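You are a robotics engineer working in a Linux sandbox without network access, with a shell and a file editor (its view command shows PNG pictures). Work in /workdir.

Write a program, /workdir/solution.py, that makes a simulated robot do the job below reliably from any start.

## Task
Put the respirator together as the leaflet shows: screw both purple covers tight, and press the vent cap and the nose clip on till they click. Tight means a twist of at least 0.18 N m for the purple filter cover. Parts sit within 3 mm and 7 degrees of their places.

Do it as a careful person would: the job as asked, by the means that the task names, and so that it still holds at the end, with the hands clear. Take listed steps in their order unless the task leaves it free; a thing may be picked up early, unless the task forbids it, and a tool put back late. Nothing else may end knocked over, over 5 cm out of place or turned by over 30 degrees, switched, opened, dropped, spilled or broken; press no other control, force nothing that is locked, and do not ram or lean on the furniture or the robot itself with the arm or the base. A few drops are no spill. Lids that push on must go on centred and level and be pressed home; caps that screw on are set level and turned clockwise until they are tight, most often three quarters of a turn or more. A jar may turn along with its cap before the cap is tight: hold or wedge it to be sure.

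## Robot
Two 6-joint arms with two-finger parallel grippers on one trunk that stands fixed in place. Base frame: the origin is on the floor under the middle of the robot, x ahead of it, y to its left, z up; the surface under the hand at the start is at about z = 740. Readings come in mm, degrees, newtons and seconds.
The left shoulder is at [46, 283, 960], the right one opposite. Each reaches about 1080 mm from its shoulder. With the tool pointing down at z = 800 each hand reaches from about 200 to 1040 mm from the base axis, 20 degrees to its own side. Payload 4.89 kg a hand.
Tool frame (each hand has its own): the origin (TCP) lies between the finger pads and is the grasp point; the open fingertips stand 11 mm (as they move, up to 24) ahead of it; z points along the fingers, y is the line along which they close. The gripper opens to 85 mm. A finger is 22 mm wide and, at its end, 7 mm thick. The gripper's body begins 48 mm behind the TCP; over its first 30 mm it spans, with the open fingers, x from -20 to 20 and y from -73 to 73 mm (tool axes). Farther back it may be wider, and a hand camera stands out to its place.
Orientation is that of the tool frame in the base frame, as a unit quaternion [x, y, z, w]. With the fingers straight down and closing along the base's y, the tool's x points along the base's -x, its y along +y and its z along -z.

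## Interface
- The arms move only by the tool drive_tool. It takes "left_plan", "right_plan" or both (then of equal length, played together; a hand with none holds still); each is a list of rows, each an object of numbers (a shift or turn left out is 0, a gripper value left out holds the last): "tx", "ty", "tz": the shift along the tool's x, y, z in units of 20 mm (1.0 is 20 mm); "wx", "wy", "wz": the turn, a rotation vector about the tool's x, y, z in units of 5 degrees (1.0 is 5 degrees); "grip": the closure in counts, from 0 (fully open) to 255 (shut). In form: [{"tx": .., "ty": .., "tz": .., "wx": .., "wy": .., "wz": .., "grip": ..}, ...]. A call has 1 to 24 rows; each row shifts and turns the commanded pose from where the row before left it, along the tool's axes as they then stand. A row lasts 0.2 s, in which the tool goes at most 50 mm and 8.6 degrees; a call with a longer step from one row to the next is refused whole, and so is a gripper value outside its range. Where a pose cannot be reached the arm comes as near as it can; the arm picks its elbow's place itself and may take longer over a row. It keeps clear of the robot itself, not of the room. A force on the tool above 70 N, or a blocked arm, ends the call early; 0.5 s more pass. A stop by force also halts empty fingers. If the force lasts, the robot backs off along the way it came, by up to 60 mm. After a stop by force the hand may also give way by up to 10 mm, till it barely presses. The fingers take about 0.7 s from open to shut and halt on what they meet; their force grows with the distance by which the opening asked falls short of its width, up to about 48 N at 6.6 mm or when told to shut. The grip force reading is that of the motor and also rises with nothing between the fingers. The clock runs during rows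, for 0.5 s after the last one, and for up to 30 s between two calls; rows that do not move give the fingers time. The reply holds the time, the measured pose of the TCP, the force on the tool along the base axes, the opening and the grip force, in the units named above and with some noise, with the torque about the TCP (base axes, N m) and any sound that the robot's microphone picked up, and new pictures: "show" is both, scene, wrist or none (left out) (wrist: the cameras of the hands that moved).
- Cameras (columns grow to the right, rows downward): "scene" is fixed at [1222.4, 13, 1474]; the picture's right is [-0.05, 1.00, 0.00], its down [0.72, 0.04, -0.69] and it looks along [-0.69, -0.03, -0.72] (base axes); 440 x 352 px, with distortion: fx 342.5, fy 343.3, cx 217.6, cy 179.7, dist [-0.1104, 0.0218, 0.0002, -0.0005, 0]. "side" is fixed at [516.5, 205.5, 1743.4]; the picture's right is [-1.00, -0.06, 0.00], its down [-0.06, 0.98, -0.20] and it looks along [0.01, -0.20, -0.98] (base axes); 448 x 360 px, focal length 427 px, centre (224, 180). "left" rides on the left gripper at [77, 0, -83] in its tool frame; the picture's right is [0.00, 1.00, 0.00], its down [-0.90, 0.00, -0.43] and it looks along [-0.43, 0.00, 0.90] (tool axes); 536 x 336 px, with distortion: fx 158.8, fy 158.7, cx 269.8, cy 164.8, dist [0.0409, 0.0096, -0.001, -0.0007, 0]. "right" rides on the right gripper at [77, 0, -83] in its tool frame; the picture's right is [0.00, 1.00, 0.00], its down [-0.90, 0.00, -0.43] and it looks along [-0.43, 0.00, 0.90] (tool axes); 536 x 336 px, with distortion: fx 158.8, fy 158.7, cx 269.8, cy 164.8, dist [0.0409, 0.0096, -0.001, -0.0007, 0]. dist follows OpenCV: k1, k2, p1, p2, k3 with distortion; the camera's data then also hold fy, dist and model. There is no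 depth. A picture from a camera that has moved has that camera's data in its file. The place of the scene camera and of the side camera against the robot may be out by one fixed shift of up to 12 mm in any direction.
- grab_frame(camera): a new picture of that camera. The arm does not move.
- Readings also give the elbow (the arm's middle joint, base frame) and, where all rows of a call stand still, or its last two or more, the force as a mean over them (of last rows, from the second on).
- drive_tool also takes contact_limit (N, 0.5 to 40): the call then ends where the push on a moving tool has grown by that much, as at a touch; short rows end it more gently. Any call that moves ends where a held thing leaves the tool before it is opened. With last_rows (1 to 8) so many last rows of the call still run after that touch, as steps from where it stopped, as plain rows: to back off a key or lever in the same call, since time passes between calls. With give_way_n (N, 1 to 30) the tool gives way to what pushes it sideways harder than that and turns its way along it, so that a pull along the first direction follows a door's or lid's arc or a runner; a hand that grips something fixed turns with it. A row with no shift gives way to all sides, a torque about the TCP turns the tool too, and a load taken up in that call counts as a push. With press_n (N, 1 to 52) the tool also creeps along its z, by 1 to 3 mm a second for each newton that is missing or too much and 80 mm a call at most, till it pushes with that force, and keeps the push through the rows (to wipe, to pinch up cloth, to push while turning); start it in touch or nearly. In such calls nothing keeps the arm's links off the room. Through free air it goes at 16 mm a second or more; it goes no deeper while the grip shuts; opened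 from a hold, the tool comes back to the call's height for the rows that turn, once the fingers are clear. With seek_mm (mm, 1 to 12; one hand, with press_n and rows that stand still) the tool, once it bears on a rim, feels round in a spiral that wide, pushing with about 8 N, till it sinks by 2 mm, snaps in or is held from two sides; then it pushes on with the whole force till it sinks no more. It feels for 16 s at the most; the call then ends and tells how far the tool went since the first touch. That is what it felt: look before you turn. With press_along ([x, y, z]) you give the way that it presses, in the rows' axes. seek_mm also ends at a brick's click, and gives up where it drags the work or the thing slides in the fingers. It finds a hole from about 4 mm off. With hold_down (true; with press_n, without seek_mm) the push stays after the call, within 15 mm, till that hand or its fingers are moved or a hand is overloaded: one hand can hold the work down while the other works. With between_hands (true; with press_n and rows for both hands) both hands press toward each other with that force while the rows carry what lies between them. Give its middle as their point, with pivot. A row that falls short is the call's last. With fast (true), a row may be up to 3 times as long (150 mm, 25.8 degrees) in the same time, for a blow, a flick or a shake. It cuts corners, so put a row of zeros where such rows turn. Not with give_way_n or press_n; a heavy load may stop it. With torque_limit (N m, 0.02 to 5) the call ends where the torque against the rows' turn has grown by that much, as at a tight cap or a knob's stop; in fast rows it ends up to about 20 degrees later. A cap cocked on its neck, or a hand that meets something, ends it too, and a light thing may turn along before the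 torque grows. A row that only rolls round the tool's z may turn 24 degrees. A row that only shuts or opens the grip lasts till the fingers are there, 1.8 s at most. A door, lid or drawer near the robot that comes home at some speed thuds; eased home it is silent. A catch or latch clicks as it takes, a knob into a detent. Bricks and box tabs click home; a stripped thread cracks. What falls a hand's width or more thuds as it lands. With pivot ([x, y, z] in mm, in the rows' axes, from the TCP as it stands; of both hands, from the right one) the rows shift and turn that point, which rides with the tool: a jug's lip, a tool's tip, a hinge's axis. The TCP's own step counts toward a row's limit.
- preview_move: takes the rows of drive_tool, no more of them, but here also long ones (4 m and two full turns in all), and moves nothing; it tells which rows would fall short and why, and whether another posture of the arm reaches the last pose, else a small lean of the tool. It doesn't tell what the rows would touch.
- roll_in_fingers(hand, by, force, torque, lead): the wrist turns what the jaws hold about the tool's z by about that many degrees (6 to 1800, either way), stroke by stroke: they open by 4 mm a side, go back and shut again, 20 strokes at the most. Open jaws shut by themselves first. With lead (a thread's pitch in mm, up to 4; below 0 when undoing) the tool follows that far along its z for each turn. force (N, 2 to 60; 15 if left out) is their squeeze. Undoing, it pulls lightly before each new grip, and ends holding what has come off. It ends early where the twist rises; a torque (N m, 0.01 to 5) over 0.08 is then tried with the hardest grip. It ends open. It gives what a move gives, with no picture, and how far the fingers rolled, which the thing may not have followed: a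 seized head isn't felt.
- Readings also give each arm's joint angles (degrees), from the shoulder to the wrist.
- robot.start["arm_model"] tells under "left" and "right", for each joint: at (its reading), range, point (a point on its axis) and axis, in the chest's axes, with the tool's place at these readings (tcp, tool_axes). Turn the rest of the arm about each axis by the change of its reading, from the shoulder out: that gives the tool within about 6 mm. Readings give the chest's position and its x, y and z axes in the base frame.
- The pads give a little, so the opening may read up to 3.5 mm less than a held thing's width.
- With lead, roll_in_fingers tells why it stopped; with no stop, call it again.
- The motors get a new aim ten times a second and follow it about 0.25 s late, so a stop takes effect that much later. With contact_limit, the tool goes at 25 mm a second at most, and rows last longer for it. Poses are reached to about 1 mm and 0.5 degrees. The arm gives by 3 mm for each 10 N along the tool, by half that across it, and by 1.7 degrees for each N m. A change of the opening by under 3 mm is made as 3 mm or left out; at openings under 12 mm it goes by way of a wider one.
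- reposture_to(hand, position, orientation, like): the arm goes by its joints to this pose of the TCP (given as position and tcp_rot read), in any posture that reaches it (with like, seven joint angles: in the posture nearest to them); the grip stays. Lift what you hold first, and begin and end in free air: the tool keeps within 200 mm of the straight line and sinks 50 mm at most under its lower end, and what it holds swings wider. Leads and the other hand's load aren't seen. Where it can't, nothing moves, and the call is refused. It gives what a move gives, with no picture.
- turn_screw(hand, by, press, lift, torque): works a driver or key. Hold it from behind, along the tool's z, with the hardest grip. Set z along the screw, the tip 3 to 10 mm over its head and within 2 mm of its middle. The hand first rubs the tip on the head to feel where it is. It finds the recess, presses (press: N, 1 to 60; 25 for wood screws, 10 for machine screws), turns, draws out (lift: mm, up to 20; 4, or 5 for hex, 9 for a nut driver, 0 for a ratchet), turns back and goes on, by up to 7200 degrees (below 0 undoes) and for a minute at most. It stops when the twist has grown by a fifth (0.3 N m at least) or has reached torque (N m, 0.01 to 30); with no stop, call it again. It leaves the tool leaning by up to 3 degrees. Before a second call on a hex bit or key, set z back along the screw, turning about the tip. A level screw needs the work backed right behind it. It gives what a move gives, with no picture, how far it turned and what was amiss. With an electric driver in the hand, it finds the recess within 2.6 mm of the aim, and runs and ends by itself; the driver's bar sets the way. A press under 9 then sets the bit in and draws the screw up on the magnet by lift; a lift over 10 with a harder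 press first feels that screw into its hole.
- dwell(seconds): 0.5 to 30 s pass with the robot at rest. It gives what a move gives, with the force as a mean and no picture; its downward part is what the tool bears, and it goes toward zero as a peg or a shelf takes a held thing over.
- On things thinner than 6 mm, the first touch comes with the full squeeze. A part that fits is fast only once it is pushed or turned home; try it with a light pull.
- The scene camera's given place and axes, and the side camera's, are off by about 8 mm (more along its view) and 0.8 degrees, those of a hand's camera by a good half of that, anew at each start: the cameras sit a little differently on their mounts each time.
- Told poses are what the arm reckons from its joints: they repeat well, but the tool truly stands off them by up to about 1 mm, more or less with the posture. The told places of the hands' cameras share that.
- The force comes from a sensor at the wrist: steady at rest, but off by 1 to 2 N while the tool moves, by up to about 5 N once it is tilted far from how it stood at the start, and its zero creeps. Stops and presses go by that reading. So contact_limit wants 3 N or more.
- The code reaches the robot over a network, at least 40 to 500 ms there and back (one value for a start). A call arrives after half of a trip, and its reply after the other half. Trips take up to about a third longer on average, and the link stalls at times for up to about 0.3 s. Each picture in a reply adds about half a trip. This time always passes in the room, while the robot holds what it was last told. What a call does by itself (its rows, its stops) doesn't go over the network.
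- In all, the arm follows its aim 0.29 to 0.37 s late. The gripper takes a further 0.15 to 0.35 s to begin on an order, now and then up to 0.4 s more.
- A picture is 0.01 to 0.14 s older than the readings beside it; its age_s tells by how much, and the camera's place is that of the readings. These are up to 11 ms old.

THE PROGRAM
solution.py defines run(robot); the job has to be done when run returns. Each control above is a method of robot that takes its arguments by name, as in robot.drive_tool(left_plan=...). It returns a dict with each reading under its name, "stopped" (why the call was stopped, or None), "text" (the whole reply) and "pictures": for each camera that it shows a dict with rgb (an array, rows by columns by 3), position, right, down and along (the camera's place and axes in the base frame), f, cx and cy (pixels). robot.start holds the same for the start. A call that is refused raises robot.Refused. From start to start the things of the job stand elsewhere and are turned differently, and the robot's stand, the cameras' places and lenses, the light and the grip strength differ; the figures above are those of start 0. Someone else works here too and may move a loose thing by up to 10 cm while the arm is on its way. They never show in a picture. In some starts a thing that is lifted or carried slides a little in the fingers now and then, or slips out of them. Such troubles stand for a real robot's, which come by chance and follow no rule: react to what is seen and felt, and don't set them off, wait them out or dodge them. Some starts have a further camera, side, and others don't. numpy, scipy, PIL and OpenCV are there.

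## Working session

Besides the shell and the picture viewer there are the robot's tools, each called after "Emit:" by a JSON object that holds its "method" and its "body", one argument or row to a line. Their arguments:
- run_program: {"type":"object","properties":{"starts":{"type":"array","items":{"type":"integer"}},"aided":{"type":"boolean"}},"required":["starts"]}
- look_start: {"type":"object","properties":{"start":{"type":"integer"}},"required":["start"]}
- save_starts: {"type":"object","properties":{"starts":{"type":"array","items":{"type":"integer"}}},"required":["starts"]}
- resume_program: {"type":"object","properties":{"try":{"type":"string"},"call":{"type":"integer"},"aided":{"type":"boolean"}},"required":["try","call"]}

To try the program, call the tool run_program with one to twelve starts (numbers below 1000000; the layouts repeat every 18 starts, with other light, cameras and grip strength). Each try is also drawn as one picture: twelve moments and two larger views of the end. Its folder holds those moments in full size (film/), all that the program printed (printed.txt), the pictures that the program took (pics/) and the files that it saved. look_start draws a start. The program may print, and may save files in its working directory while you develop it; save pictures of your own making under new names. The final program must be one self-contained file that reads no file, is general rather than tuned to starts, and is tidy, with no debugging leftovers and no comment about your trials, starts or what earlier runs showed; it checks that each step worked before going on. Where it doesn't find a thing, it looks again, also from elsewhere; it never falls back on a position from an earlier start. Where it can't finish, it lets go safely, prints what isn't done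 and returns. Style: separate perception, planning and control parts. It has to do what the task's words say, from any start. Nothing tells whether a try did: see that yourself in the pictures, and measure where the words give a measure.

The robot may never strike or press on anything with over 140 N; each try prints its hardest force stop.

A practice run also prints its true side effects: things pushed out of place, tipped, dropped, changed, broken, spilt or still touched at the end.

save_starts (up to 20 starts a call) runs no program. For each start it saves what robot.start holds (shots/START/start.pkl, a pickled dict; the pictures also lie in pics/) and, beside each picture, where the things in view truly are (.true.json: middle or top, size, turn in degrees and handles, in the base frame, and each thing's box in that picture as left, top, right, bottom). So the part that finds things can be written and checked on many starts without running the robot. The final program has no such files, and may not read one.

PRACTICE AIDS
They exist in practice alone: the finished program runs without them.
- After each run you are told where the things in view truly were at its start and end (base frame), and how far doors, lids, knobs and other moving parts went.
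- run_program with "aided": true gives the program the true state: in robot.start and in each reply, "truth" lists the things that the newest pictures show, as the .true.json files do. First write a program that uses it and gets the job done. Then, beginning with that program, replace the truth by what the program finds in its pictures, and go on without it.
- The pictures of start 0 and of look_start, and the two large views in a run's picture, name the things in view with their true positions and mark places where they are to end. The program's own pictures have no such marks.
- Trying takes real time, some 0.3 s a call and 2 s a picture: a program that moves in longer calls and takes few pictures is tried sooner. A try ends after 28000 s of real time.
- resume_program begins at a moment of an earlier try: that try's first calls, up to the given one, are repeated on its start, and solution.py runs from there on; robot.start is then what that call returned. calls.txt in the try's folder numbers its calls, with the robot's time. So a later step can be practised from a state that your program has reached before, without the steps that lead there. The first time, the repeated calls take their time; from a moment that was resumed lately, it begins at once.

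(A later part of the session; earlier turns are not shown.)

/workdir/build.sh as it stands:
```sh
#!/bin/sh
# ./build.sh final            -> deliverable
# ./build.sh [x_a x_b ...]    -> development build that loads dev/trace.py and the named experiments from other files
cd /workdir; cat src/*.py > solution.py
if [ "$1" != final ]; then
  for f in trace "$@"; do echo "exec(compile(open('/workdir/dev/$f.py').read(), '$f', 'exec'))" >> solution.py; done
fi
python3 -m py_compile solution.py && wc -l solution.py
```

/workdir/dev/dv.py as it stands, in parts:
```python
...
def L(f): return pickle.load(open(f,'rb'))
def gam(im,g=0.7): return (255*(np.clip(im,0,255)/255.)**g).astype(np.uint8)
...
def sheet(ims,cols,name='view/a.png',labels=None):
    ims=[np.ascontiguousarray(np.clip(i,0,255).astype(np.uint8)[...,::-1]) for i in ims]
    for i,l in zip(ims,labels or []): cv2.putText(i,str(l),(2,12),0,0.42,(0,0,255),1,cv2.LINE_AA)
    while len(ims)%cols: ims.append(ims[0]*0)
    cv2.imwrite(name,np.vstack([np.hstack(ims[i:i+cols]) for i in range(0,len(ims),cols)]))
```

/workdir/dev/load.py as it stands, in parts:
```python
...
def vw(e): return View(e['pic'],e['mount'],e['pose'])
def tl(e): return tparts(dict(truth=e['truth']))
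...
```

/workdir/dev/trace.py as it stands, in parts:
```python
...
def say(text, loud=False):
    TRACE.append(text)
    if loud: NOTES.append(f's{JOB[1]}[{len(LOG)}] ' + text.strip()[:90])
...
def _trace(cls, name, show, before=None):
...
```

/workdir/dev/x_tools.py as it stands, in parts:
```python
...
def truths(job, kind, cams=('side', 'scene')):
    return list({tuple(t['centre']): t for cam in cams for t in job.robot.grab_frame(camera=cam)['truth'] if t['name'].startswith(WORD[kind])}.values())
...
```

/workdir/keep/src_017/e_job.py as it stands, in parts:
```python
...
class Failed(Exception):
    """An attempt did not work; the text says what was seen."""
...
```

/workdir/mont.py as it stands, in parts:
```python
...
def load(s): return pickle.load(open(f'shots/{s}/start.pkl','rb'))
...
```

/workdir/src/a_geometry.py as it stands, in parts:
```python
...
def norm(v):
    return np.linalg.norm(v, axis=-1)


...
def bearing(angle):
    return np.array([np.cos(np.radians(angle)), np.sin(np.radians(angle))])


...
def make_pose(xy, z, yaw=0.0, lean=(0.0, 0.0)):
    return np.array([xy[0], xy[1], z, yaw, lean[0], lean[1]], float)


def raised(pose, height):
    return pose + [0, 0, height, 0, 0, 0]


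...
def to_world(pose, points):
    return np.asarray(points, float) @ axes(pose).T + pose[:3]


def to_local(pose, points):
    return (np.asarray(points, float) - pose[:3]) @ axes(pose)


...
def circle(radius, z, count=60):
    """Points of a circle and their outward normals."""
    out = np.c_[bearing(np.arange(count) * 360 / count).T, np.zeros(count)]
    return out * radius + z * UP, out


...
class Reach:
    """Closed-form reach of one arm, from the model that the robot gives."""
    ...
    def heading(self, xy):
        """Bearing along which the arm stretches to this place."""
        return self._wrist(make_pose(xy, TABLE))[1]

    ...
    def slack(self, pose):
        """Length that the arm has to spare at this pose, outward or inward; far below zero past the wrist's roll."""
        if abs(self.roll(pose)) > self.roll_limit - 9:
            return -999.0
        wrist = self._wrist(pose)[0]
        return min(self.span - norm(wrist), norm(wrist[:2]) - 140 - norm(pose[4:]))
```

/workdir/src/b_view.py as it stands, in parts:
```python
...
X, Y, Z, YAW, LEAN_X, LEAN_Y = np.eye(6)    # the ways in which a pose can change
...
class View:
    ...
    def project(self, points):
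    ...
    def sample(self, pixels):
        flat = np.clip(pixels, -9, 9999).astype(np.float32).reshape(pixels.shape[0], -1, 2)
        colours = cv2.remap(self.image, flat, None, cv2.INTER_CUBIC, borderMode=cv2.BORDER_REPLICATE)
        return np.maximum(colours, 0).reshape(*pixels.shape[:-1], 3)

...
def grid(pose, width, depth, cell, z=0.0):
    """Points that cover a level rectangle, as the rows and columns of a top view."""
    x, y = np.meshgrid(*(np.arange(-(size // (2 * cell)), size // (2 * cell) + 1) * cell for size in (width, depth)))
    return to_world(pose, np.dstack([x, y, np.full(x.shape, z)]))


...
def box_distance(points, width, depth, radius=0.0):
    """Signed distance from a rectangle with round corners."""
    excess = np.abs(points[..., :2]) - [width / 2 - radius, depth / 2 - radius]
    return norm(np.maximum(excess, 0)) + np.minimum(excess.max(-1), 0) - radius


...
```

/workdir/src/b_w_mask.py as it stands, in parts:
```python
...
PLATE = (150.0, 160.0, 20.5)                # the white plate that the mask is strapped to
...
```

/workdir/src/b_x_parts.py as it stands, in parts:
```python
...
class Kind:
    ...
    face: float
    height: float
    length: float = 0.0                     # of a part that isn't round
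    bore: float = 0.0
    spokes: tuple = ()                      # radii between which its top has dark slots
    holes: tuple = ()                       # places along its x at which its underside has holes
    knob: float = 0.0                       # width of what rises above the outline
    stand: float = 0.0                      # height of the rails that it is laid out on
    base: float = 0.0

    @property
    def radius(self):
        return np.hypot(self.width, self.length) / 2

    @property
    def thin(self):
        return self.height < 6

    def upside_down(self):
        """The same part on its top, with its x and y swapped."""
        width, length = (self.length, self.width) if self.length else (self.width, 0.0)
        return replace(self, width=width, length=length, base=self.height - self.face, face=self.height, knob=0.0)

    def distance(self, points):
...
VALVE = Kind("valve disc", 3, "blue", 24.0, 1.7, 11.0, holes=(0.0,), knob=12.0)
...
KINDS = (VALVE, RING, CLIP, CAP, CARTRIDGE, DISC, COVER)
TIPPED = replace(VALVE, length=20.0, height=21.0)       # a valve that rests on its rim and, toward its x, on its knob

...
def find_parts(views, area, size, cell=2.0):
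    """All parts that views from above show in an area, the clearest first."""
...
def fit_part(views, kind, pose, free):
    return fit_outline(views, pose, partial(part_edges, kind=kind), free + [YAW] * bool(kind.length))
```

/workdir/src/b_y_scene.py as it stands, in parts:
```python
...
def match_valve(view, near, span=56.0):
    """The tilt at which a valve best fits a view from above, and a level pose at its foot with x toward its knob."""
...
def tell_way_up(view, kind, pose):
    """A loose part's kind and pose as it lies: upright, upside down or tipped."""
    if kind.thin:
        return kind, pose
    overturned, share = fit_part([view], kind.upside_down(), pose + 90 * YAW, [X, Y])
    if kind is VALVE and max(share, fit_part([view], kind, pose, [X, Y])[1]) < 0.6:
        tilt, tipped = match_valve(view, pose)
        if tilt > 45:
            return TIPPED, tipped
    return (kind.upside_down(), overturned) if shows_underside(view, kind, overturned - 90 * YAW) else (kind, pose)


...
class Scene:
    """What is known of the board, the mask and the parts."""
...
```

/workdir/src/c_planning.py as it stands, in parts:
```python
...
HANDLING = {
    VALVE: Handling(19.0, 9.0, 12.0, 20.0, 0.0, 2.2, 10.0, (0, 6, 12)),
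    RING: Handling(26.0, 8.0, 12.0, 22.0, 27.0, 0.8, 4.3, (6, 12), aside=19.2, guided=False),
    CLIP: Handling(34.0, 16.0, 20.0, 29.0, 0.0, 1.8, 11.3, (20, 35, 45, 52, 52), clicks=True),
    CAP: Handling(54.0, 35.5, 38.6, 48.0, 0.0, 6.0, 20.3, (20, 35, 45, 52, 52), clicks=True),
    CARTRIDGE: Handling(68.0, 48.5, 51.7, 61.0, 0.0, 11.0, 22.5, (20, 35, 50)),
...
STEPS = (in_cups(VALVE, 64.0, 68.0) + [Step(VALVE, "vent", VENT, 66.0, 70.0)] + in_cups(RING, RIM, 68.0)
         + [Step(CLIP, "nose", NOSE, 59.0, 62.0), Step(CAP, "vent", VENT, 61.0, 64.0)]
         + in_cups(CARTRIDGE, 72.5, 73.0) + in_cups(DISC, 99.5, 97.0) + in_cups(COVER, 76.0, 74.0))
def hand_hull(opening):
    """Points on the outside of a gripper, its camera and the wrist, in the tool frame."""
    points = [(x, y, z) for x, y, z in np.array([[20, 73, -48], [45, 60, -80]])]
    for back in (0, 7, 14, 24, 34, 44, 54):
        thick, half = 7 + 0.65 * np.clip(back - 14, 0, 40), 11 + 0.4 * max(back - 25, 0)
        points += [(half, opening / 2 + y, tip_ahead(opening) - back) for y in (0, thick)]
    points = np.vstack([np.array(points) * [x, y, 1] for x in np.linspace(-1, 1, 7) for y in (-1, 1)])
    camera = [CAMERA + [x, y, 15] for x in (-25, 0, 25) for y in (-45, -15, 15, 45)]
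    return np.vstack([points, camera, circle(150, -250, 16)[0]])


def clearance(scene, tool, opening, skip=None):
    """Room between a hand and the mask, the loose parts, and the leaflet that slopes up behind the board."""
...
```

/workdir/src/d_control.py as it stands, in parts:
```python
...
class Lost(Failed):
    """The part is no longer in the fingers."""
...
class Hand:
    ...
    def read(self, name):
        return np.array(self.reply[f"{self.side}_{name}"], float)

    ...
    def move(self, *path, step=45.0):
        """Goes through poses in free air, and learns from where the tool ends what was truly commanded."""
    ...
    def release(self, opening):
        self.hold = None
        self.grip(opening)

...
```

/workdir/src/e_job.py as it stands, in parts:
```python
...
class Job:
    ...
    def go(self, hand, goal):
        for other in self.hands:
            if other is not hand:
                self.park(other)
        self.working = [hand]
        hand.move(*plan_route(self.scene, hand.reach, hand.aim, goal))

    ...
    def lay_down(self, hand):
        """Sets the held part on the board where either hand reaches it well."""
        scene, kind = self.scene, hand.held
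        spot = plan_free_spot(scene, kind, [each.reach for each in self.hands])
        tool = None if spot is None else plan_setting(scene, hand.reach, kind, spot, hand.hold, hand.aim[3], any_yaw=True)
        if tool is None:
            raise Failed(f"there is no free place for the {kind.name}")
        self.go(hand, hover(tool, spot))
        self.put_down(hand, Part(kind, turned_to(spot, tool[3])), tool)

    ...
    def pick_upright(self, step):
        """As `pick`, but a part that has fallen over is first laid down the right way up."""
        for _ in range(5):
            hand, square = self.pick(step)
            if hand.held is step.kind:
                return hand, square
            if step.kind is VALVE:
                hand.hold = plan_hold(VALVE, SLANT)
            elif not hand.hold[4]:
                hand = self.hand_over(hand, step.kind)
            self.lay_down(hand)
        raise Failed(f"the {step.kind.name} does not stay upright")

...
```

Emit:
{"method": "run_program", "body": {
  "starts": [3,10],
  "aided": true
}}

```text
start 3: the program ran to its end; ended at 693 s after 413 calls; force stops 3, the hardest at 88 N; side effects: none; picture: runs/065_start3/film.png
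truly, at the start (base frame, mm): respirator mask middle [681.0, -2.0, 789.0], turned -135.0 degrees; blue valve disc middle [602.0, 202.0, 754.0], turned 89.0 degrees; blue valve disc middle [709.0, 303.0, 754.0], turned -68.0 degrees; blue valve disc middle [774.0, 153.0, 754.0], turned -158.0 degrees; orange sealing ring middle [684.0, 206.0, 759.0], turned -135.0 degrees; grey filter cartridge middle [905.0, 102.0, 762.0], turned 41.0 degrees; white filter disc middle [780.0, 245.0, 759.0], turned -135.0 degrees; orange sealing ring middle [472.0, -6.0, 759.0], turned -135.0 degrees; grey filter cartridge middle [616.0, -156.0, 762.0], turned 8.0 degrees; white filter disc middle [433.0, -101.0, 759.0], turned -135.0 degrees; purple filter cover middle [886.0, 237.0, 769.0], turned 104.0 degrees; purple filter cover middle [469.0, -219.0, 769.0], turned -54.0 degrees; silver vent cap middle [790.0, 336.0, 759.0], turned -93.0 degrees; yellow nose clip middle [378.0, -121.0, 755.0], turned -23.0 degrees; teal project board middle [646.0, 33.0, 748.0], turned -135.0 degrees; leaflet middle [908.0, -134.0, 873.0], turned -127.0 degrees
truly, at the end (base frame, mm): respirator mask middle [681.0, -2.0, 789.0], turned -135.0 degrees; blue valve disc middle [529.0, -109.0, 754.0], turned -168.0 degrees; blue valve disc middle [709.0, 303.0, 754.0], turned -68.0 degrees; blue valve disc middle [564.0, 110.0, 754.0], turned 116.0 degrees; orange sealing ring middle [684.0, 206.0, 759.0], turned -135.0 degrees; grey filter cartridge middle [905.0, 102.0, 762.0], turned 41.0 degrees; white filter disc middle [780.0, 245.0, 759.0], turned -135.0 degrees; orange sealing ring middle [472.0, -6.0, 759.0], turned -135.0 degrees; grey filter cartridge middle [616.0, -156.0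, 762.0], turned 8.0 degrees; white filter disc middle [433.0, -101.0, 759.0], turned -135.0 degrees; purple filter cover middle [886.0, 237.0, 769.0], turned 104.0 degrees; purple filter cover middle [469.0, -219.0, 769.0], turned -54.0 degrees; silver vent cap middle [790.0, 336.0, 759.0], turned -93.0 degrees; yellow nose clip middle [378.0, -121.0, 755.0], turned -23.0 degrees
| >0/4 .. >0/0 OK | >0/6 >0/2 .. >0/0 OK | >0/8 .. >0/0 OK | >0/8 >0/2 .. >0/1 OK | >0/4 .. >0/0 OK | >0/5 >0/3 .. >0/0 OK

start 10: the program ran to its end; ended at 801 s after 549 calls; force stops 1, the hardest at 106 N; side effects: none; picture: runs/065_start10/film.png
truly, at the start (base frame, mm): respirator mask middle [716.0, -37.0, 789.0], turned -135.0 degrees; blue valve disc middle [433.0, -63.0, 754.0], turned 96.0 degrees; blue valve disc middle [635.0, -256.0, 754.0], turned 48.0 degrees; blue valve disc middle [565.0, 125.0, 751.0], turned 63.0 degrees; orange sealing ring middle [720.0, 171.0, 759.0], turned -135.0 degrees; grey filter cartridge middle [660.0, 110.0, 762.0], turned -175.0 degrees; white filter disc middle [815.0, 210.0, 759.0], turned -135.0 degrees; orange sealing ring middle [508.0, -41.0, 759.0], turned -135.0 degrees; grey filter cartridge middle [658.0, -170.0, 762.0], turned 33.0 degrees; white filter disc middle [469.0, -136.0, 759.0], turned -135.0 degrees; purple filter cover middle [983.0, 170.0, 769.0], turned -108.0 degrees; purple filter cover middle [477.0, -237.0, 769.0], turned -53.0 degrees; silver vent cap middle [769.0, 99.0, 759.0], turned 94.0 degrees; yellow nose clip middle [538.0, -156.0, 755.0], turned -13.0 degrees; leaflet middle [857.0, -256.0, 873.0], turned -137.0 degrees; teal project board middle [681.0, -2.0,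 748.0], turned -135.0 degrees
truly, at the end (base frame, mm): respirator mask middle [716.0, -37.0, 789.0], turned -135.0 degrees; blue valve disc middle [583.0, -240.0, 754.0], turned 72.0 degrees; blue valve disc middle [589.0, 64.0, 754.0], turned 39.0 degrees; blue valve disc middle [385.0, -155.0, 754.0], turned 96.0 degrees; orange sealing ring middle [720.0, 171.0, 759.0], turned -135.0 degrees; grey filter cartridge middle [660.0, 110.0, 762.0], turned -175.0 degrees; white filter disc middle [815.0, 210.0, 759.0], turned -135.0 degrees; orange sealing ring middle [508.0, -41.0, 759.0], turned -135.0 degrees; grey filter cartridge middle [658.0, -170.0, 762.0], turned 33.0 degrees; white filter disc middle [469.0, -136.0, 759.0], turned -135.0 degrees; purple filter cover middle [983.0, 170.0, 769.0], turned -108.0 degrees; purple filter cover middle [477.0, -237.0, 769.0], turned -53.0 degrees; silver vent cap middle [769.0, 99.0, 759.0], turned 94.0 degrees; yellow nose clip middle [538.0, -156.0, 755.0], turned -13.0 degrees
| >0/16 .. >0/1 OK | >119/6 >180/4 .. >119/3 !the valve disc is not where it was seen !the valve disc is not where it was seen >0/8 >0/0 OK | >0/6 .. >0/1 OK | >0/16 >0/3 .. >0/0 OK | >119/5 .. >0/8 >0/0 OK | >180/12 >180/2 .. >119/1 >0/8 >0/1 OK
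```

```bash
cd /workdir; for s in 3 10; do grep -a -B3 -A2 '\* ' runs/065_start$s/trace.txt | cut -c1-190 | head -48; echo =====; done; grep -a -B2 -A2 'not where' runs/065_start10/trace.txt | cut -c1-170
```

```text
calibrated right [-1.6 -3.2  0.5 -0.1  0.7 -0.3] mask [681.   -1.8 749.  225.1   0.    0. ]
stock filtcove:1.00 sealring:1.00 sealring:1.00 filtcove:1.00 valvdisc:1.00 valvdisc:1.00 valvdisc:0.99 noseclip:0.99 filtdisc:0.98 filtdisc:0.98 ventcap:0.97 filtcart:0.93 filtcart:0.69
[30] t=193 pick valve disc left at [590.  203.3 827.3 175.1  31.8  -2.8] hold [ 12.9   0.   28.2   0.  -32.    0. ] w=12.2 g=19.3
     * 199.4 [] the force on the tool passed its limit at 70 N (the readings at [546.5, -100.5, 816.8]
      feel True [ 1.1 -0.6 32. ] F [-1.1  1.   1.7]
   laid at [ 528.9 -109.4  749.   210.     0.     0. ]
--
      feel True [ 0.1 -0.2  3.8] F [ 0.  -0.2  0.6]
   laid at [564.2 109.8 749.  150.    0.    0. ]
[50] t=540 pick valve disc right at [ 515.7 -107.6  826.8  174.9   32.2   -2.8] hold [ 12.6   0.   27.7   0.  -32.    0. ] w=11.8 g=20.4
     * 547.0 [] the force on the tool passed its limit at 88 N (the reading at [548.1, -97.6, 808.9]
      feel True [ 2.7  2.3 24.1] F [-2.7 -0.1  4.5]
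   laid at [ 528.9 -109.4  749.   210.     0.     0. ]
--
      feel True [0.1 0.8 3.9] F [0.5 0.4 0. ]
   laid at [ 528.9 -109.4  749.   210.     0.     0. ]
[54] t=613 pick valve disc left at [550.6 110.1 827.  175.1  31.9  -2.6] hold [ 13.6   0.   28.6   0.  -32.    0. ] w=12.2 g=18.5
     * 620.3 [] the force on the tool passed its limit at 72 N (the readings at [585.6, 99.4, 798.8]
      feel True [ 4.9 -0.8 14. ] F [-0.2  0.9  2.6]
   laid at [564.2 109.8 749.  150.    0.    0. ]
=====
      feel True [-0.   0.2  3.5] F [-0.4  0.7  1. ]
   laid at [ 568.9 -240.4  749.   255.     0.     0. ]
[49] t=414 pick valve disc right at [ 625.6 -247.5  827.2  134.7   22.5  -22.7] hold [ 13.    0.   28.2   0.  -32.    0. ] w=12.0 g=21.5
     * 421.0 [] the force on the tool passed its limit at 106 N (the readin at [607.1, 48.5, 800.0]
      feel True [ 3.5 -1.7 15.2] F [1.5 2.1 3.8]
   laid at [590.1  63.6 749.  135.    0.    0. ]
=====
      feel True [0.3 0.1 2.9] F [-0.2  3.1  1.1]
   laid at [ 568.9 -240.4  749.   255.     0.     0. ]
  !pick: Failed the valve disc is not where it was seen
  !pick: Failed the valve disc is not where it was seen
[45] t=357 pick valve disc right at [ 567.6 -247.7  827.1  254.9    5.9   23.1] hold [  9.3   0.   28.2   0.  -24.    0. ] w=22.1 g=17.1
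      feel False [-0.2 -0.1  0.1] F [0.  2.5 1.3]
```

```bash
cd /workdir; cat > dev/sub.py <<'EOF'
def sub(f, *pairs):
    s = open(f).read()
    for a, b in pairs:
        assert s.count(a) == 1, (f, a, s.count(a)); s = s.replace(a, b)
    open(f, 'w').write(s)
EOF
python3 - <<'EOF'
exec(open('dev/sub.py').read())
sub('src/c_planning.py', ('''    return np.vstack([points, camera, circle(150, -250, 16)[0]])
''', '''    body = [circle(radius, z, 24)[0] for radius, z in [(20, -48), (36, -64)] + [(52, z) for z in range(-80, -250, -20)]]
    return np.vstack([points, camera, *body, circle(150, -250, 16)[0]])
'''))
sub('src/e_job.py', ('''        if tool is None:
            raise Failed(f"there is no free place''', '''        if tool is None or clearance(scene, tool, hand.opening) < 0:
            raise Failed(f"there is no free place'''))
EOF
cat > dev/t_b.py <<'EOF'
exec(open('dev/load.py').read())
d=L('runs/065_start10/data.pkl'); log=d['log']; r={s:Reach(d['start'],s) for s in('left','right')}
sc=Scene(log[0]['board']); sc.mask=log[0]['mask']
print('stop pose clearance',clearance(sc,make_pose((607.1,48.5),800,135,52*bearing(135)),20))
d3=L('runs/065_start3/data.pkl'); sc.mask=d3['log'][0]['mask']; sc.board=d3['log'][0]['board']
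print([clearance(sc,make_pose(p,p[2],y,52*bearing(y)),20) for p,y in(((546.5,-100.5,816.8),210),((548.1,-97.6,808.9),210),((585.6,99.4,798.8),150))])
ims=[];lab=[]
for n,e in enumerate(log):
    if e['tag']=='confirm':
        v=vw(e); ts=[t for k,t in tl(e) if k is VALVE and t['tilt']>60]
        if not ts: continue
        c=np.array(ts[0]['centre']); near=make_pose(c,749)
        ps=[p for p in find_parts([v],near,(60,60)) if p.kind is VALVE]
        if not ps: print(n,'none'); continue
        p=ps[0]; k,pose=tell_way_up(v,VALVE,p.pose)
        print(n,ts[0]['tilt'],'T' if k is TIPPED else 'u' if k is VALVE else 'O',fit_part([v],VALVE,p.pose,[X,Y])[1],fit_part([v],VALVE.upside_down(),p.pose,[X,Y])[1],match_valve(v,p.pose)[0],norm(v.eye[:2]-c[:2]))
        pts=grid(near,54,54,1/3,8); ims.append(np.ascontiguousarray(gam(v.sample(v.project(pts)),.8))); lab.append(n)
sheet(ims,8,labels=lab)
EOF
python3 dev/t_b.py
```

```text
stop pose clearance -7.327398765664043
[np.float64(-2.940158065738288), np.float64(-6.074140507278461), np.float64(-4.433823190041949)]
7 119 T [0.5] [0.48] 60 17.474476976220007
9 180 O [0.93] [1.] 0 9.128222401111064
11 119 T [0.55] [0.45] 60 11.379469117420944
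13 119 u [0.6] [0.6] 60 15.599140047472394
15 119 T [0.43] [0.47] 60 14.537324324228994
31 119 T [0.45] [0.32] 60 9.320539849705993
37 180 O [0.98] [1.] 0 26.6663007360533
39 180 O [0.98] [1.] 0 14.972086590232008
41 119 T [0.38] [0.38] 60 12.355953727844886
```

View /workdir/view/a.png

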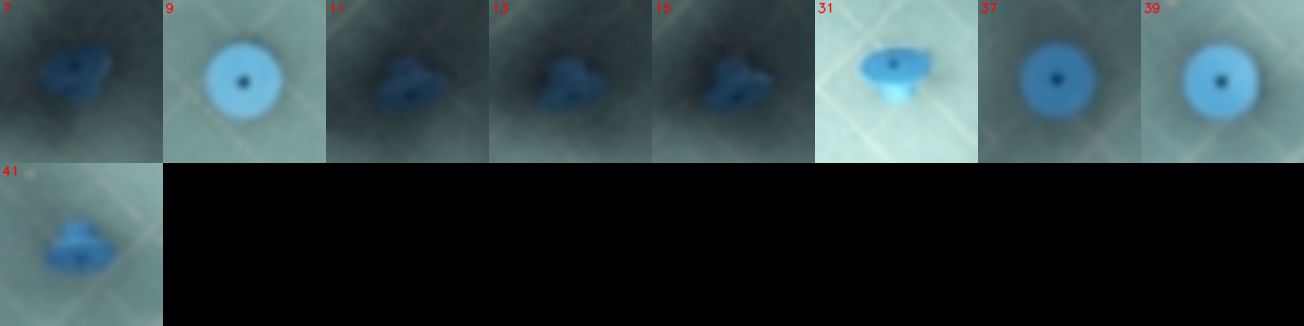

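```bash
cd /workdir; sed -i 's/\[X, Y\])\[1\]) < 0.6:/[X, Y])[1]) < 0.8:/' src/b_y_scene.py; grep -n '< 0.8:' src/b_y_scene.py; cat > dev/t_c.py <<'EOF'
exec(open('dev/load.py').read())
import time, random
from collections import Counter
C=Counter(); t0=time.time(); files=[f for f in sorted(glob.glob('runs/*/data.pkl')) if 20<=int(f[5:8])<=58]; random.seed(2); random.shuffle(files)
for f in files:
    if time.time()-t0>150: break
    try: log=L(f)['log']
    except Exception: continue
    for n,e in enumerate(log):
        if e['tag']!='confirm' or e.get('step',-1)<0 or e.get('board') is None: continue
        k=STEPS[e['step']].kind
        if k.thin: continue
        v=vw(e); area=make_pose(v.eye,e['board'][2])
        for p in find_parts([v],area,(60,60)):
            if p.kind is k and p.score>0.3:
                kk,pose=tell_way_up(v,k,p.pose); C[k.name,'up' if kk is k else 'fallen']+=1
                if k is VALVE: C['tilt',match_valve(v,p.pose)[0]]+=1
                if kk is not k and '6006' not in f: print('ALARM',f,n,k.name,kk is TIPPED,[(t['tilt']) for kt,t in (tl(e) if e.get('truth') else []) if kt is k])
print(C)
EOF
python3 dev/t_c.py
cat > dev/x_fall.py <<'EOF'
"""Whole job; thick parts are let go on the way now and then, mostly so that they turn over."""
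DROPS = []; _fetch = Job.fetch; LEFT = {}
def fetch(job, step):
    hand = _fetch(job, step); kind = step.kind
    if not kind.thin and LEFT.setdefault(JOB[1], random.random() < 0.6):
        LEFT[JOB[1]] = False
        scene = job.scene
        for _ in range(300):
            spot = to_world(scene.board, [random.uniform(-290, 290), random.uniform(-50, 50), 0])
            mid = make_pose(spot, scene.floor + 140, hand.reach.heading(spot) + 180 + random.uniform(-90, 90))
            mid[4:] = 75 * bearing(mid[3])
            if box_distance(to_local(scene.mask, spot), *PLATE) > 40 and hand.reach.slack(mid) > 30 and clearance(scene, mid, 85) > 25 and mid[4:] @ bearing(hand.reach.heading(spot)) < 20: break
        job.go(hand, raised(mid * (X + Y + Z + YAW), 40)); hand.move(mid); hand.release(85); job.robot.dwell(seconds=2); hand.move(raised(mid * (X + Y + Z + YAW), 40))
        ts = truths(job, kind, (hand.side, 'side', 'scene')); t = min(ts, key=lambda t: norm(np.array(t['centre'][:2]) - spot[:2]), default=None)
        say(f'DROP {WORD[kind]} ' + (f'{t["tilt"]}/{norm(np.array(t["centre"][:2]) - spot[:2]):.0f}' if t else 'unseen'), True)
        raise Lost('injected')
    return hand
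Job.fetch = fetch
_trace(Job, 'hand_over', lambda j, r, g, k: say('H', True))
EOF
./build.sh x_tools x_fall
```

```text
67:    if kind is VALVE and max(share, fit_part([view], kind, pose, [X, Y])[1]) < 0.8:
Counter({('valve disc', 'up'): 102, ('tilt', 0): 93, ('filter cover', 'up'): 16, ('filter cartridge', 'up'): 12, ('nose clip', 'up'): 10, ('vent cap', 'up'): 9, ('tilt', 30): 8, ('vent cap', 'fallen'): 8, ('tilt', 60): 1})
1583 solution.py
```

Emit:
{"method": "run_program", "body": {
  "starts": [1,8,12,17],
  "aided": true
}}

```text
start 1: the program ran to its end; ended at 575 s after 308 calls; force stops 0; side effects: none; picture: runs/066_start1/film.png
truly, at the start (base frame, mm): respirator mask middle [783.0, -42.0, 789.0], turned -115.0 degrees; blue valve disc middle [895.0, 31.0, 754.0], turned -107.0 degrees; blue valve disc middle [454.0, -58.0, 751.0], turned 72.0 degrees; blue valve disc middle [438.0, -153.0, 754.0], turned -154.0 degrees; orange sealing ring middle [755.0, 136.0, 759.0], turned -135.0 degrees; grey filter cartridge middle [639.0, -165.0, 762.0], turned -119.0 degrees; white filter disc middle [851.0, 175.0, 759.0], turned -135.0 degrees; orange sealing ring middle [543.0, -76.0, 759.0], turned -135.0 degrees; grey filter cartridge middle [710.0, -229.0, 762.0], turned 120.0 degrees; white filter disc middle [504.0, -172.0, 759.0], turned -135.0 degrees; purple filter cover middle [890.0, 259.0, 769.0], turned 175.0 degrees; purple filter cover middle [550.0, -320.0, 769.0], turned 10.0 degrees; silver vent cap middle [1018.0, 54.0, 759.0], turned -17.0 degrees; yellow nose clip middle [651.0, 47.0, 755.0], turned -62.0 degrees; leaflet middle [906.0, -268.0, 873.0], turned -134.0 degrees; teal project board middle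 [716.0, -37.0, 748.0], turned -135.0 degrees
truly, at the end (base frame, mm): respirator mask middle [783.0, -42.0, 789.0], turned -115.0 degrees; blue valve disc middle [802.0, 0.0, 822.0], turned 48.0 degrees; blue valve disc middle [564.0, -280.0, 757.0], turned -178.0 degrees; blue valve disc middle [763.0, -83.0, 822.0], turned -153.0 degrees; orange sealing ring middle [755.0, 136.0, 759.0], turned -135.0 degrees; grey filter cartridge middle [639.0, -165.0, 762.0], turned -119.0 degrees; white filter disc middle [851.0, 175.0, 759.0], turned -135.0 degrees; orange sealing ring middle [543.0, -76.0, 759.0], turned -135.0 degrees; grey filter cartridge middle [710.0, -229.0, 762.0], turned 120.0 degrees; white filter disc middle [504.0, -172.0, 759.0], turned -135.0 degrees; purple filter cover middle [890.0, 259.0, 769.0], turned 175.0 degrees; purple filter cover middle [550.0, -320.0, 769.0], turned 10.0 degrees; silver vent cap middle [1018.0, 54.0, 759.0], turned -17.0 degrees; yellow nose clip middle [651.0, 47.0, 755.0], turned -62.0 degrees
Stopped: the valve disc can't be reached. Not done: valve disc (vent), sealing ring (first cup), sealing ring (second cup), nose clip (nose), vent cap (vent), filter cartridge (first cup), filter cartridge (second cup), filter disc (first cup), filter disc (second cup), filter cover (first cup), filter cover (second cup).
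last step 2 cpu 60 pics 66 | s0[32] * 255.1 ['heard: thud']  at [580.2, -213.8, 889.1] | s0[32] DROP blue 119/6 | s0[32] !attempt: Lost injected | s0[34] tried seat, fast False | s0[38] !pick: Failed the valve disc is not where it was seen | s1[46] * 427.3 ['heard: thud']  at [561.4, -226.2, 889.6] | s1[46] DROP blue 0/51 | s1[46] !attempt: Lost injected | s1[48] tried seat, fast False | s1[51] !pick: Failed the valve disc can't be reached | s2[59] !pick: Failed the valve disc can't be reached | s2[60] !pick: Failed the valve disc can't be reached | s2[61] !pick: Failed the valve disc can't be reached | s2[62] !pick: Failed the valve disc can't be reached | s2[63] !pick: Failed the valve disc can't be reached | s2[64] !pick: Failed the valve disc can't be reached | s2[65] !pick: Failed the valve disc can't be reached | s2[66] !pick: Failed the valve disc can't be reached

start 8: the program ran to its end; ended at 1043 s after 657 calls; force stops 0; side effects: resp can0 is still touched; picture: runs/066_start8/film.png
truly, at the start (base frame, mm): respirator mask middle [710.0, -111.0, 789.0], turned -135.0 degrees; blue valve disc middle [713.0, 188.0, 754.0], turned 141.0 degrees; blue valve disc middle [493.0, -18.0, 752.0], turned -119.0 degrees; blue valve disc middle [400.0, -168.0, 754.0], turned 145.0 degrees; orange sealing ring middle [713.0, 97.0, 759.0], turned -135.0 degrees; grey filter cartridge middle [849.0, -63.0, 762.0], turned -46.0 degrees; white filter disc middle [809.0, 137.0, 759.0], turned -135.0 degrees; orange sealing ring middle [502.0, -115.0, 759.0], turned -135.0 degrees; grey filter cartridge middle [614.0, -256.0, 762.0], turned 28.0 degrees; white filter disc middle [463.0, -211.0, 759.0], turned -135.0 degrees; purple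 filter cover middle [769.0, 25.0, 769.0], turned 65.0 degrees; purple filter cover middle [383.0, -261.0, 769.0], turned -43.0 degrees; silver vent cap middle [658.0, 17.0, 759.0], turned 166.0 degrees; yellow nose clip middle [562.0, -56.0, 755.0], turned 43.0 degrees; leaflet middle [875.0, -320.0, 873.0], turned -130.0 degrees; teal project board middle [675.0, -76.0, 748.0], turned -135.0 degrees
truly, at the end (base frame, mm): respirator mask middle [710.0, -111.0, 789.0], turned -135.0 degrees; blue valve disc middle [742.0, -78.0, 822.0], turned -139.0 degrees; blue valve disc middle [678.0, -144.0, 822.0], turned -112.0 degrees; orange sealing ring middle [742.0, -79.0, 819.0], turned -98.0 degrees; grey filter cartridge middle [418.0, -479.0, 1058.0], turned 119.0 degrees; white filter disc middle [810.0, 139.0, 759.0], turned -134.0 degrees; orange sealing ring middle [678.0, -143.0, 819.0], turned -128.0 degrees; grey filter cartridge middle [762.0, -260.0, 753.0], turned 22.0 degrees; white filter disc middle [463.0, -211.0, 759.0], turned -135.0 degrees; purple filter cover middle [769.0, 25.0, 769.0], turned 65.0 degrees; purple filter cover middle [383.0, -261.0, 769.0], turned -43.0 degrees; silver vent cap middle [673.0, -75.0, 824.0], turned 161.0 degrees; yellow nose clip middle [743.0, -144.0, 817.0], turned 45.0 degrees
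Stopped: no loose filter cartridge is in sight. Not done: filter cartridge (first cup), filter cartridge (second cup), filter disc (first cup), filter disc (second cup), filter cover (first cup), filter cover (second cup).
last step 7 cpu 109 pics 133 | s1[37] * 240.3 ['heard: thud']  at [808.4, 128.1, 888.8] | s1[37] DROP blue 0/23 | s1[37] !attempt: Lost injected | s1[39] tried seat, fast False | s2[46] * 327.2 ['heard: thud']  at [582.1, -160.7, 889.1] | s2[46] DROP blue 0/30 | s2[46] !attempt: Lost injected | s2[48] tried seat, fast False | s6[72] !pick: Failed the vent cap is not where it was seen | s7[81] * 648.8 ['heard: thud']  at [522.5, -274.4, 889.0] | s7[81] DROP grey 180/31 | s7[81] !attempt: Lost injected | s7[83] tried seat, fast False | s7[87] H | s7[93] !attempt: Failed the filter cartridge is not on the first cup | s7[95] tried seat, fast False | s7[96] * 797.2 ['heard: thud']  at [680.2, -255.7, 921.3] | s7[101] !attempt: Failed the filter cartridge is not on the first cup | s7[103] tried seat, fast False | s7[110] * 893.9 ['heard: thud']  at [745.3, -255.8, 920.0] | s7[111] * 907.4 [] the held thing left the tool; th

start 12: the program ran to its end; ended at 778 s after 365 calls; force stops 0; side effects: none; picture: runs/066_start12/film.png
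truly, at the start (base frame, mm): respirator mask middle [716.0, -108.0, 789.0], turned -135.0 degrees; blue valve disc middle [758.0, 189.0, 754.0], turned -157.0 degrees; blue valve disc middle [904.0, -22.0, 754.0], turned 78.0 degrees; blue valve disc middle [679.0, -243.0, 754.0], turned -118.0 degrees; orange sealing ring middle [720.0, 100.0, 759.0], turned -135.0 degrees; grey filter cartridge middle [805.0, -2.0, 762.0], turned -150.0 degrees; white filter disc middle [815.0, 139.0, 759.0], turned -135.0 degrees; orange sealing ring middle [508.0, -112.0, 759.0], turned -135.0 degrees; grey filter cartridge middle [582.0, -216.0, 762.0], turned -125.0 degrees; white filter disc middle [469.0, -207.0, 759.0], turned -135.0 degrees; purple filter cover middle [834.0, 222.0, 769.0], turned -133.0 degrees; purple filter cover middle [406.0, -171.0, 769.0], turned -45.0 degrees; silver vent cap middle [964.0, 96.0, 759.0], turned -76.0 degrees; yellow nose clip middle [590.0, -371.0, 755.0], turned 50.0 degrees; leaflet middle [846.0, -316.0, 873.0], turned -135.0 degrees; teal project board middle [681.0, -73.0, 748.0], turned -135.0 degrees
truly, at the end (base frame, mm): respirator mask middle [716.0, -108.0, 789.0], turned -135.0 degrees; blue valve disc middle [684.0, -140.0, 822.0], turned -146.0 degrees; blue valve disc middle [578.0, -177.0, 760.0], turned -160.0 degrees; blue valve disc middle [748.0, -75.0, 822.0], turned -131.0 degrees; orange sealing ring middle [720.0, 100.0, 759.0], turned -135.0 degrees; grey filter cartridge middle [805.0, -2.0, 762.0], turned -150.0 degrees; white filter disc middle [815.0, 139.0, 759.0], turned -135.0 degrees; orange sealing ring middle [508.0, -112.0, 759.0], turned -135.0 degrees; grey filter cartridge middle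 [582.0, -216.0, 762.0], turned -125.0 degrees; white filter disc middle [469.0, -207.0, 759.0], turned -135.0 degrees; purple filter cover middle [834.0, 222.0, 769.0], turned -133.0 degrees; purple filter cover middle [406.0, -171.0, 769.0], turned -45.0 degrees; silver vent cap middle [964.0, 96.0, 759.0], turned -76.0 degrees; yellow nose clip middle [590.0, -371.0, 755.0], turned 50.0 degrees
Stopped: the valve disc can't be reached. Not done: valve disc (vent), sealing ring (first cup), sealing ring (second cup), nose clip (nose), vent cap (vent), filter cartridge (first cup), filter cartridge (second cup), filter disc (first cup), filter disc (second cup), filter cover (first cup), filter cover (second cup).
last step 2 cpu 66 pics 77 | s0[30] * 229.5 ['heard: thud']  at [511.7, -246.3, 888.3] | s0[30] DROP blue 0/35 | s0[30] !attempt: Lost injected | s0[32] tried seat, fast False | s0[34] !pick: Failed the valve disc is not where it was seen | s1[43] * 382.1 ['heard: thud']  at [504.6, -183.0, 888.8] | s1[43] DROP blue 180/34 | s1[43] !attempt: Lost injected | s1[45] tried seat, fast False | s2[62] * 665.8 ['heard: thud']  at [567.5, -151.6, 890.1] | s2[62] DROP blue 41/28 | s2[62] !attempt: Lost injected | s2[64] tried seat, fast False | s2[66] !pick: Failed the valve disc is not where it was seen | s2[68] !pick: Failed the valve disc is not where it was seen | s2[70] !pick: Failed the valve disc is not where it was seen | s2[72] !pick: Failed the valve disc is not where it was seen | s2[74] !pick: Failed the valve disc is not where it was seen | s2[76] !pick: Failed the valve disc can't be reached | s2[77] !pick: Fai

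start 17: the program ran to its end; ended at 1093 s after 639 calls; force stops 0; side effects: resp can0 is still touched; resp can1 is still touched; picture: runs/066_start17/film.png
truly, at the start (base frame, mm): respirator mask middle [752.0, -2.0, 789.0], turned -135.0 degrees; blue valve disc middle [649.0, 127.0, 754.0], turned 143.0 degrees; blue valve disc middle [576.0, -168.0, 754.0], turned -60.0 degrees; blue valve disc middle [502.0, -184.0, 754.0], turned 103.0 degrees; orange sealing ring middle [755.0, 206.0, 759.0], turned -135.0 degrees; grey filter cartridge middle [875.0, 342.0, 762.0], turned -163.0 degrees; white filter disc middle [851.0, 245.0, 759.0], turned -135.0 degrees; orange sealing ring middle [543.0, -6.0, 759.0], turned -135.0 degrees; grey filter cartridge middle [629.0, -120.0, 762.0], turned -158.0 degrees; white filter disc middle [504.0, -101.0, 759.0], turned -135.0 degrees; purple filter cover middle [945.0, 112.0, 769.0], turned -158.0 degrees; purple filter cover middle [548.0, -252.0, 769.0], turned -46.0 degrees; silver vent cap middle [840.0, 123.0, 759.0], turned -68.0 degrees; yellow nose clip middle [436.0, -127.0, 755.0], turned -90.0 degrees; leaflet middle [880.0, -240.0, 873.0], turned -139.0 degrees; teal project board middle [716.0, 33.0, 748.0], turned -135.0 degrees
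truly, at the end (base frame, mm): respirator mask middle [749.0, -7.0, 789.0], turned -136.0 degrees; blue valve disc middle [713.0, 31.0, 824.0], turned -122.0 degrees; blue valve disc middle [782.0, 25.0, 822.0], turned -79.0 degrees; blue valve disc middle [715.0, -39.0, 822.0], turned 110.0 degrees; orange sealing ring middle [716.0, -40.0, 819.0], turned -136.0 degrees; grey filter cartridge middle [418.0, 481.0, 1056.0], turned -170.0 degrees; white filter disc middle [851.0, 245.0, 759.0], turned -135.0 degrees; orange sealing ring middle [723.0, 84.0, 769.0], turned 17.0 degrees; grey filter cartridge middle [422.0, -481.0, 1067.0], turned -151.0 degrees; white filter disc middle [504.0, -101.0, 759.0], turned -135.0 degrees; purple filter cover middle [945.0, 112.0, 769.0], turned -158.0 degrees; purple filter cover middle [548.0, -252.0, 769.0], turned -46.0 degrees; silver vent cap middle [713.0, 31.0, 824.0], turned -81.0 degrees; yellow nose clip middle [780.0, -40.0, 817.0], turned -136.0 degrees
Stopped: no loose filter cartridge is in sight. Not done: filter cartridge (first cup), filter cartridge (second cup), filter disc (first cup), filter disc (second cup), filter cover (first cup), filter cover (second cup).
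last step 7 cpu 111 pics 129 | s0[30] !pick: Failed the valve disc is not where it was seen | s0[32] * 205.3 ['heard: thud']  at [540.1, -169.3, 889.5] | s0[32] DROP blue 0/35 | s0[32] !attempt: Lost injected | s0[34] tried seat, fast False | s2[50] * 367.3 ['heard: thud']  at [487.1, -127.5, 888.9] | s2[50] DROP blue 0/42 | s2[50] !attempt: Lost injected | s2[52] tried seat, fast False | s6[77] * 637.5 ['heard: thud']  at [585.2, -72.0, 888.3] | s6[77] DROP silver 180/17 | s6[77] !attempt: Lost injected | s6[79] tried seat, fast False | s6[82] H | s7[93] !attempt: Failed the filter cartridge is not on the first cup | s7[95] tried seat, fast False | s7[99] seek [716.6 -38.6 852.1 180.5   0.   -0.1] | s7[101] !attempt: Failed the filter cartridge is not on the first cup | s7[103] tried seat, fast False | s7[115] !pick: Missing no loose filter cartridge is in sight | s7[117] tried seat, fast False | s7[129] !pick: Missi
```

```bash
cd /workdir; python3 - <<'EOF'
exec(open('dev/sub.py').read())
sub('src/b_x_parts.py', ('''    base: float = 0.0
''', '''    base: float = 0.0
    fallen: bool = False                    # it does not stand on its foot
'''),
('''        return replace(self, width=width, length=length, base=self.height - self.face, face=self.height, knob=0.0)
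''', '''        return replace(self, width=width, length=length, base=self.height - self.face, face=self.height, knob=0.0,
                       fallen=True)
'''),
('''TIPPED = replace(VALVE, length=20.0, height=21.0)       # a valve that rests on its rim and, toward its x, on its knob''',
 '''TIPPED = replace(VALVE, length=20.0, height=21.0, fallen=True)      # resting on its rim and, toward its x, its knob'''))
sub('src/e_job.py', ('            if hand.held is step.kind:\n', '            if not hand.held.fallen:\n'))
EOF
cat > dev/t_b.py <<'EOF'
exec(open('dev/load.py').read())
print(len(HANDLING))
ims=[];lab=[]
for run,ns in (('066_start1',(36,37,50,58,60)),('066_start12',(32,33,64,65,66,75,76)),('066_start17',(28,29))):
    d=L(f'runs/{run}/data.pkl'); log=d['log']
    for n in ns:
        e=log[n]; v=vw(e); aim=v.eye if e['tag']=='confirm' else e['pose']
        ts=[t for k,t in tl(e) if k is VALVE]; t=min(ts,key=lambda t:norm(np.array(t['centre'][:2])-aim[:2])); c=np.array(t['centre']); near=make_pose(c,749)
        s=''
        if e['tag']=='confirm':
            ps=[p for p in find_parts([v],near,(60,60)) if p.kind is VALVE]
            if ps: k,pose=tell_way_up(v,VALVE,ps[0].pose); s=('T' if k is TIPPED else 'u' if k is VALVE else 'O')+str(pose[:4]-near[:4])+str(fit_part([v],VALVE,ps[0].pose,[X,Y])[1])
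        print(run,n,e['tag'],t['tilt'],c,norm(aim[:2]-c[:2]).round(),s)
        pts=grid(near,110,110,.6,8); ims.append(np.ascontiguousarray(gam(v.sample(v.project(pts)),.8))); lab.append(n)
sheet(ims,7,labels=lab)
EOF
python3 dev/t_b.py; grep -a 'pick\|DROP\|laid' runs/066_start12/trace.txt | cut -c1-150 | head -24
```

```text
13
066_start1 36 confirm 0 [ 611. -244.  754.] 9.0 u[0. 0. 0. 0.][1.]
066_start1 37 approach 0 [ 580. -179.  754.] 72.0 
066_start1 50 confirm 119 [ 564. -280.  757.] 11.0 T[  0.   4.   0. 276.][0.45]
066_start1 58 confirm 119 [ 564. -280.  757.] 13.0 T[  0.   5.   0. 276.][0.48]
066_start1 60 confirm 119 [ 564. -280.  757.] 14.0 T[  0.   5.   0. 276.][0.45]
066_start12 32 confirm 0 [904. -22. 754.] 6.0 u[0. 0. 0. 0.][1.]
066_start12 33 approach 0 [930.  56. 754.] 81.0 
066_start12 64 confirm 41 [ 578. -177.  760.] 24.0 u[-2. -2.  0.  0.][0.57]
066_start12 65 approach 41 [ 578. -177.  760.] 4.0 
066_start12 66 confirm 41 [ 578. -177.  760.] 9.0 u[0. 0. 0. 0.][0.57]
066_start12 75 approach 41 [ 578. -177.  760.] 8.0 
066_start12 76 confirm 41 [ 578. -177.  760.] 5.0 u[-2. -2.  0.  0.][0.58]
066_start17 28 confirm 0 [649. 127. 754.] 9.0 u[0. 0. 0. 0.][1.]
066_start17 29 approach 0 [598.  96. 754.] 61.0 
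[30] t=220 pick valve disc right at [ 679.3 -242.1  824.6  314.8   -0.1   -0.1] hold [ 0.1  0.  25.7  0.   0.   0. ] w=11.5 g=20.5
DROP blue 0/35
  !pick: Failed the valve disc is not where it was seen
[36] t=298 pick valve disc left at [758.3 189.1 825.8 185.    0.1   0.3] hold [ 0.2  0.  26.7  0.   0.   0. ] w=11.5 g=18.7
[43] t=374 pick valve disc right at [ 504.9 -279.6  824.7  275.1    0.2   -0.3] hold [ 0.4  0.  25.8  0.   0.   0. ] w=11.5 g=19.1
DROP blue 180/34
[49] t=443 pick valve disc right at [ 511.9 -213.3  826.2  195.2   23.     6.2] hold [ 10.    0.   27.3   0.  -24.    0. ] w=22.1 g=16.9
   laid at [ 498.2 -312.4  749.   210.     0.     0. ]
[51] t=482 pick valve disc right at [ 493.  -314.9  826.5  210.    20.8   11.9] hold [  9.4   0.   27.8   0.  -24.    0. ] w=22.1 g=16.5
   laid at [ 498.2 -312.4  749.   210.     0.     0. ]
[53] t=523 pick valve disc right at [ 506.  -307.   825.5  215.     0.4    0.4] hold [-0.5  0.  26.4  0.   0.   0. ] w=11.5 g=18.3
[60] t=611 pick valve disc left at [928.   58.6 826.8 305.1   4.6  -6.6] hold [-3.5  0.  27.7  0.   8.   0. ] w=12.4 g=17.0
   laid at [ 498.2 -312.4  749.   285.     0.     0. ]
[62] t=655 pick valve disc right at [ 498.6 -310.9  824.8  175.    -0.2    0. ] hold [-0.2  0.  26.4  0.   0.   0. ] w=12.0 g=18.4
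DROP blue 41/28
  !pick: Failed the valve disc is not where it was seen
  !pick: Failed the valve disc is not where it was seen
  !pick: Failed the valve disc is not where it was seen
  !pick: Failed the valve disc is not where it was seen
  !pick: Failed the valve disc is not where it was seen
  !pick: Failed the valve disc can't be reached
  !pick: Failed the valve disc can't be reached
```

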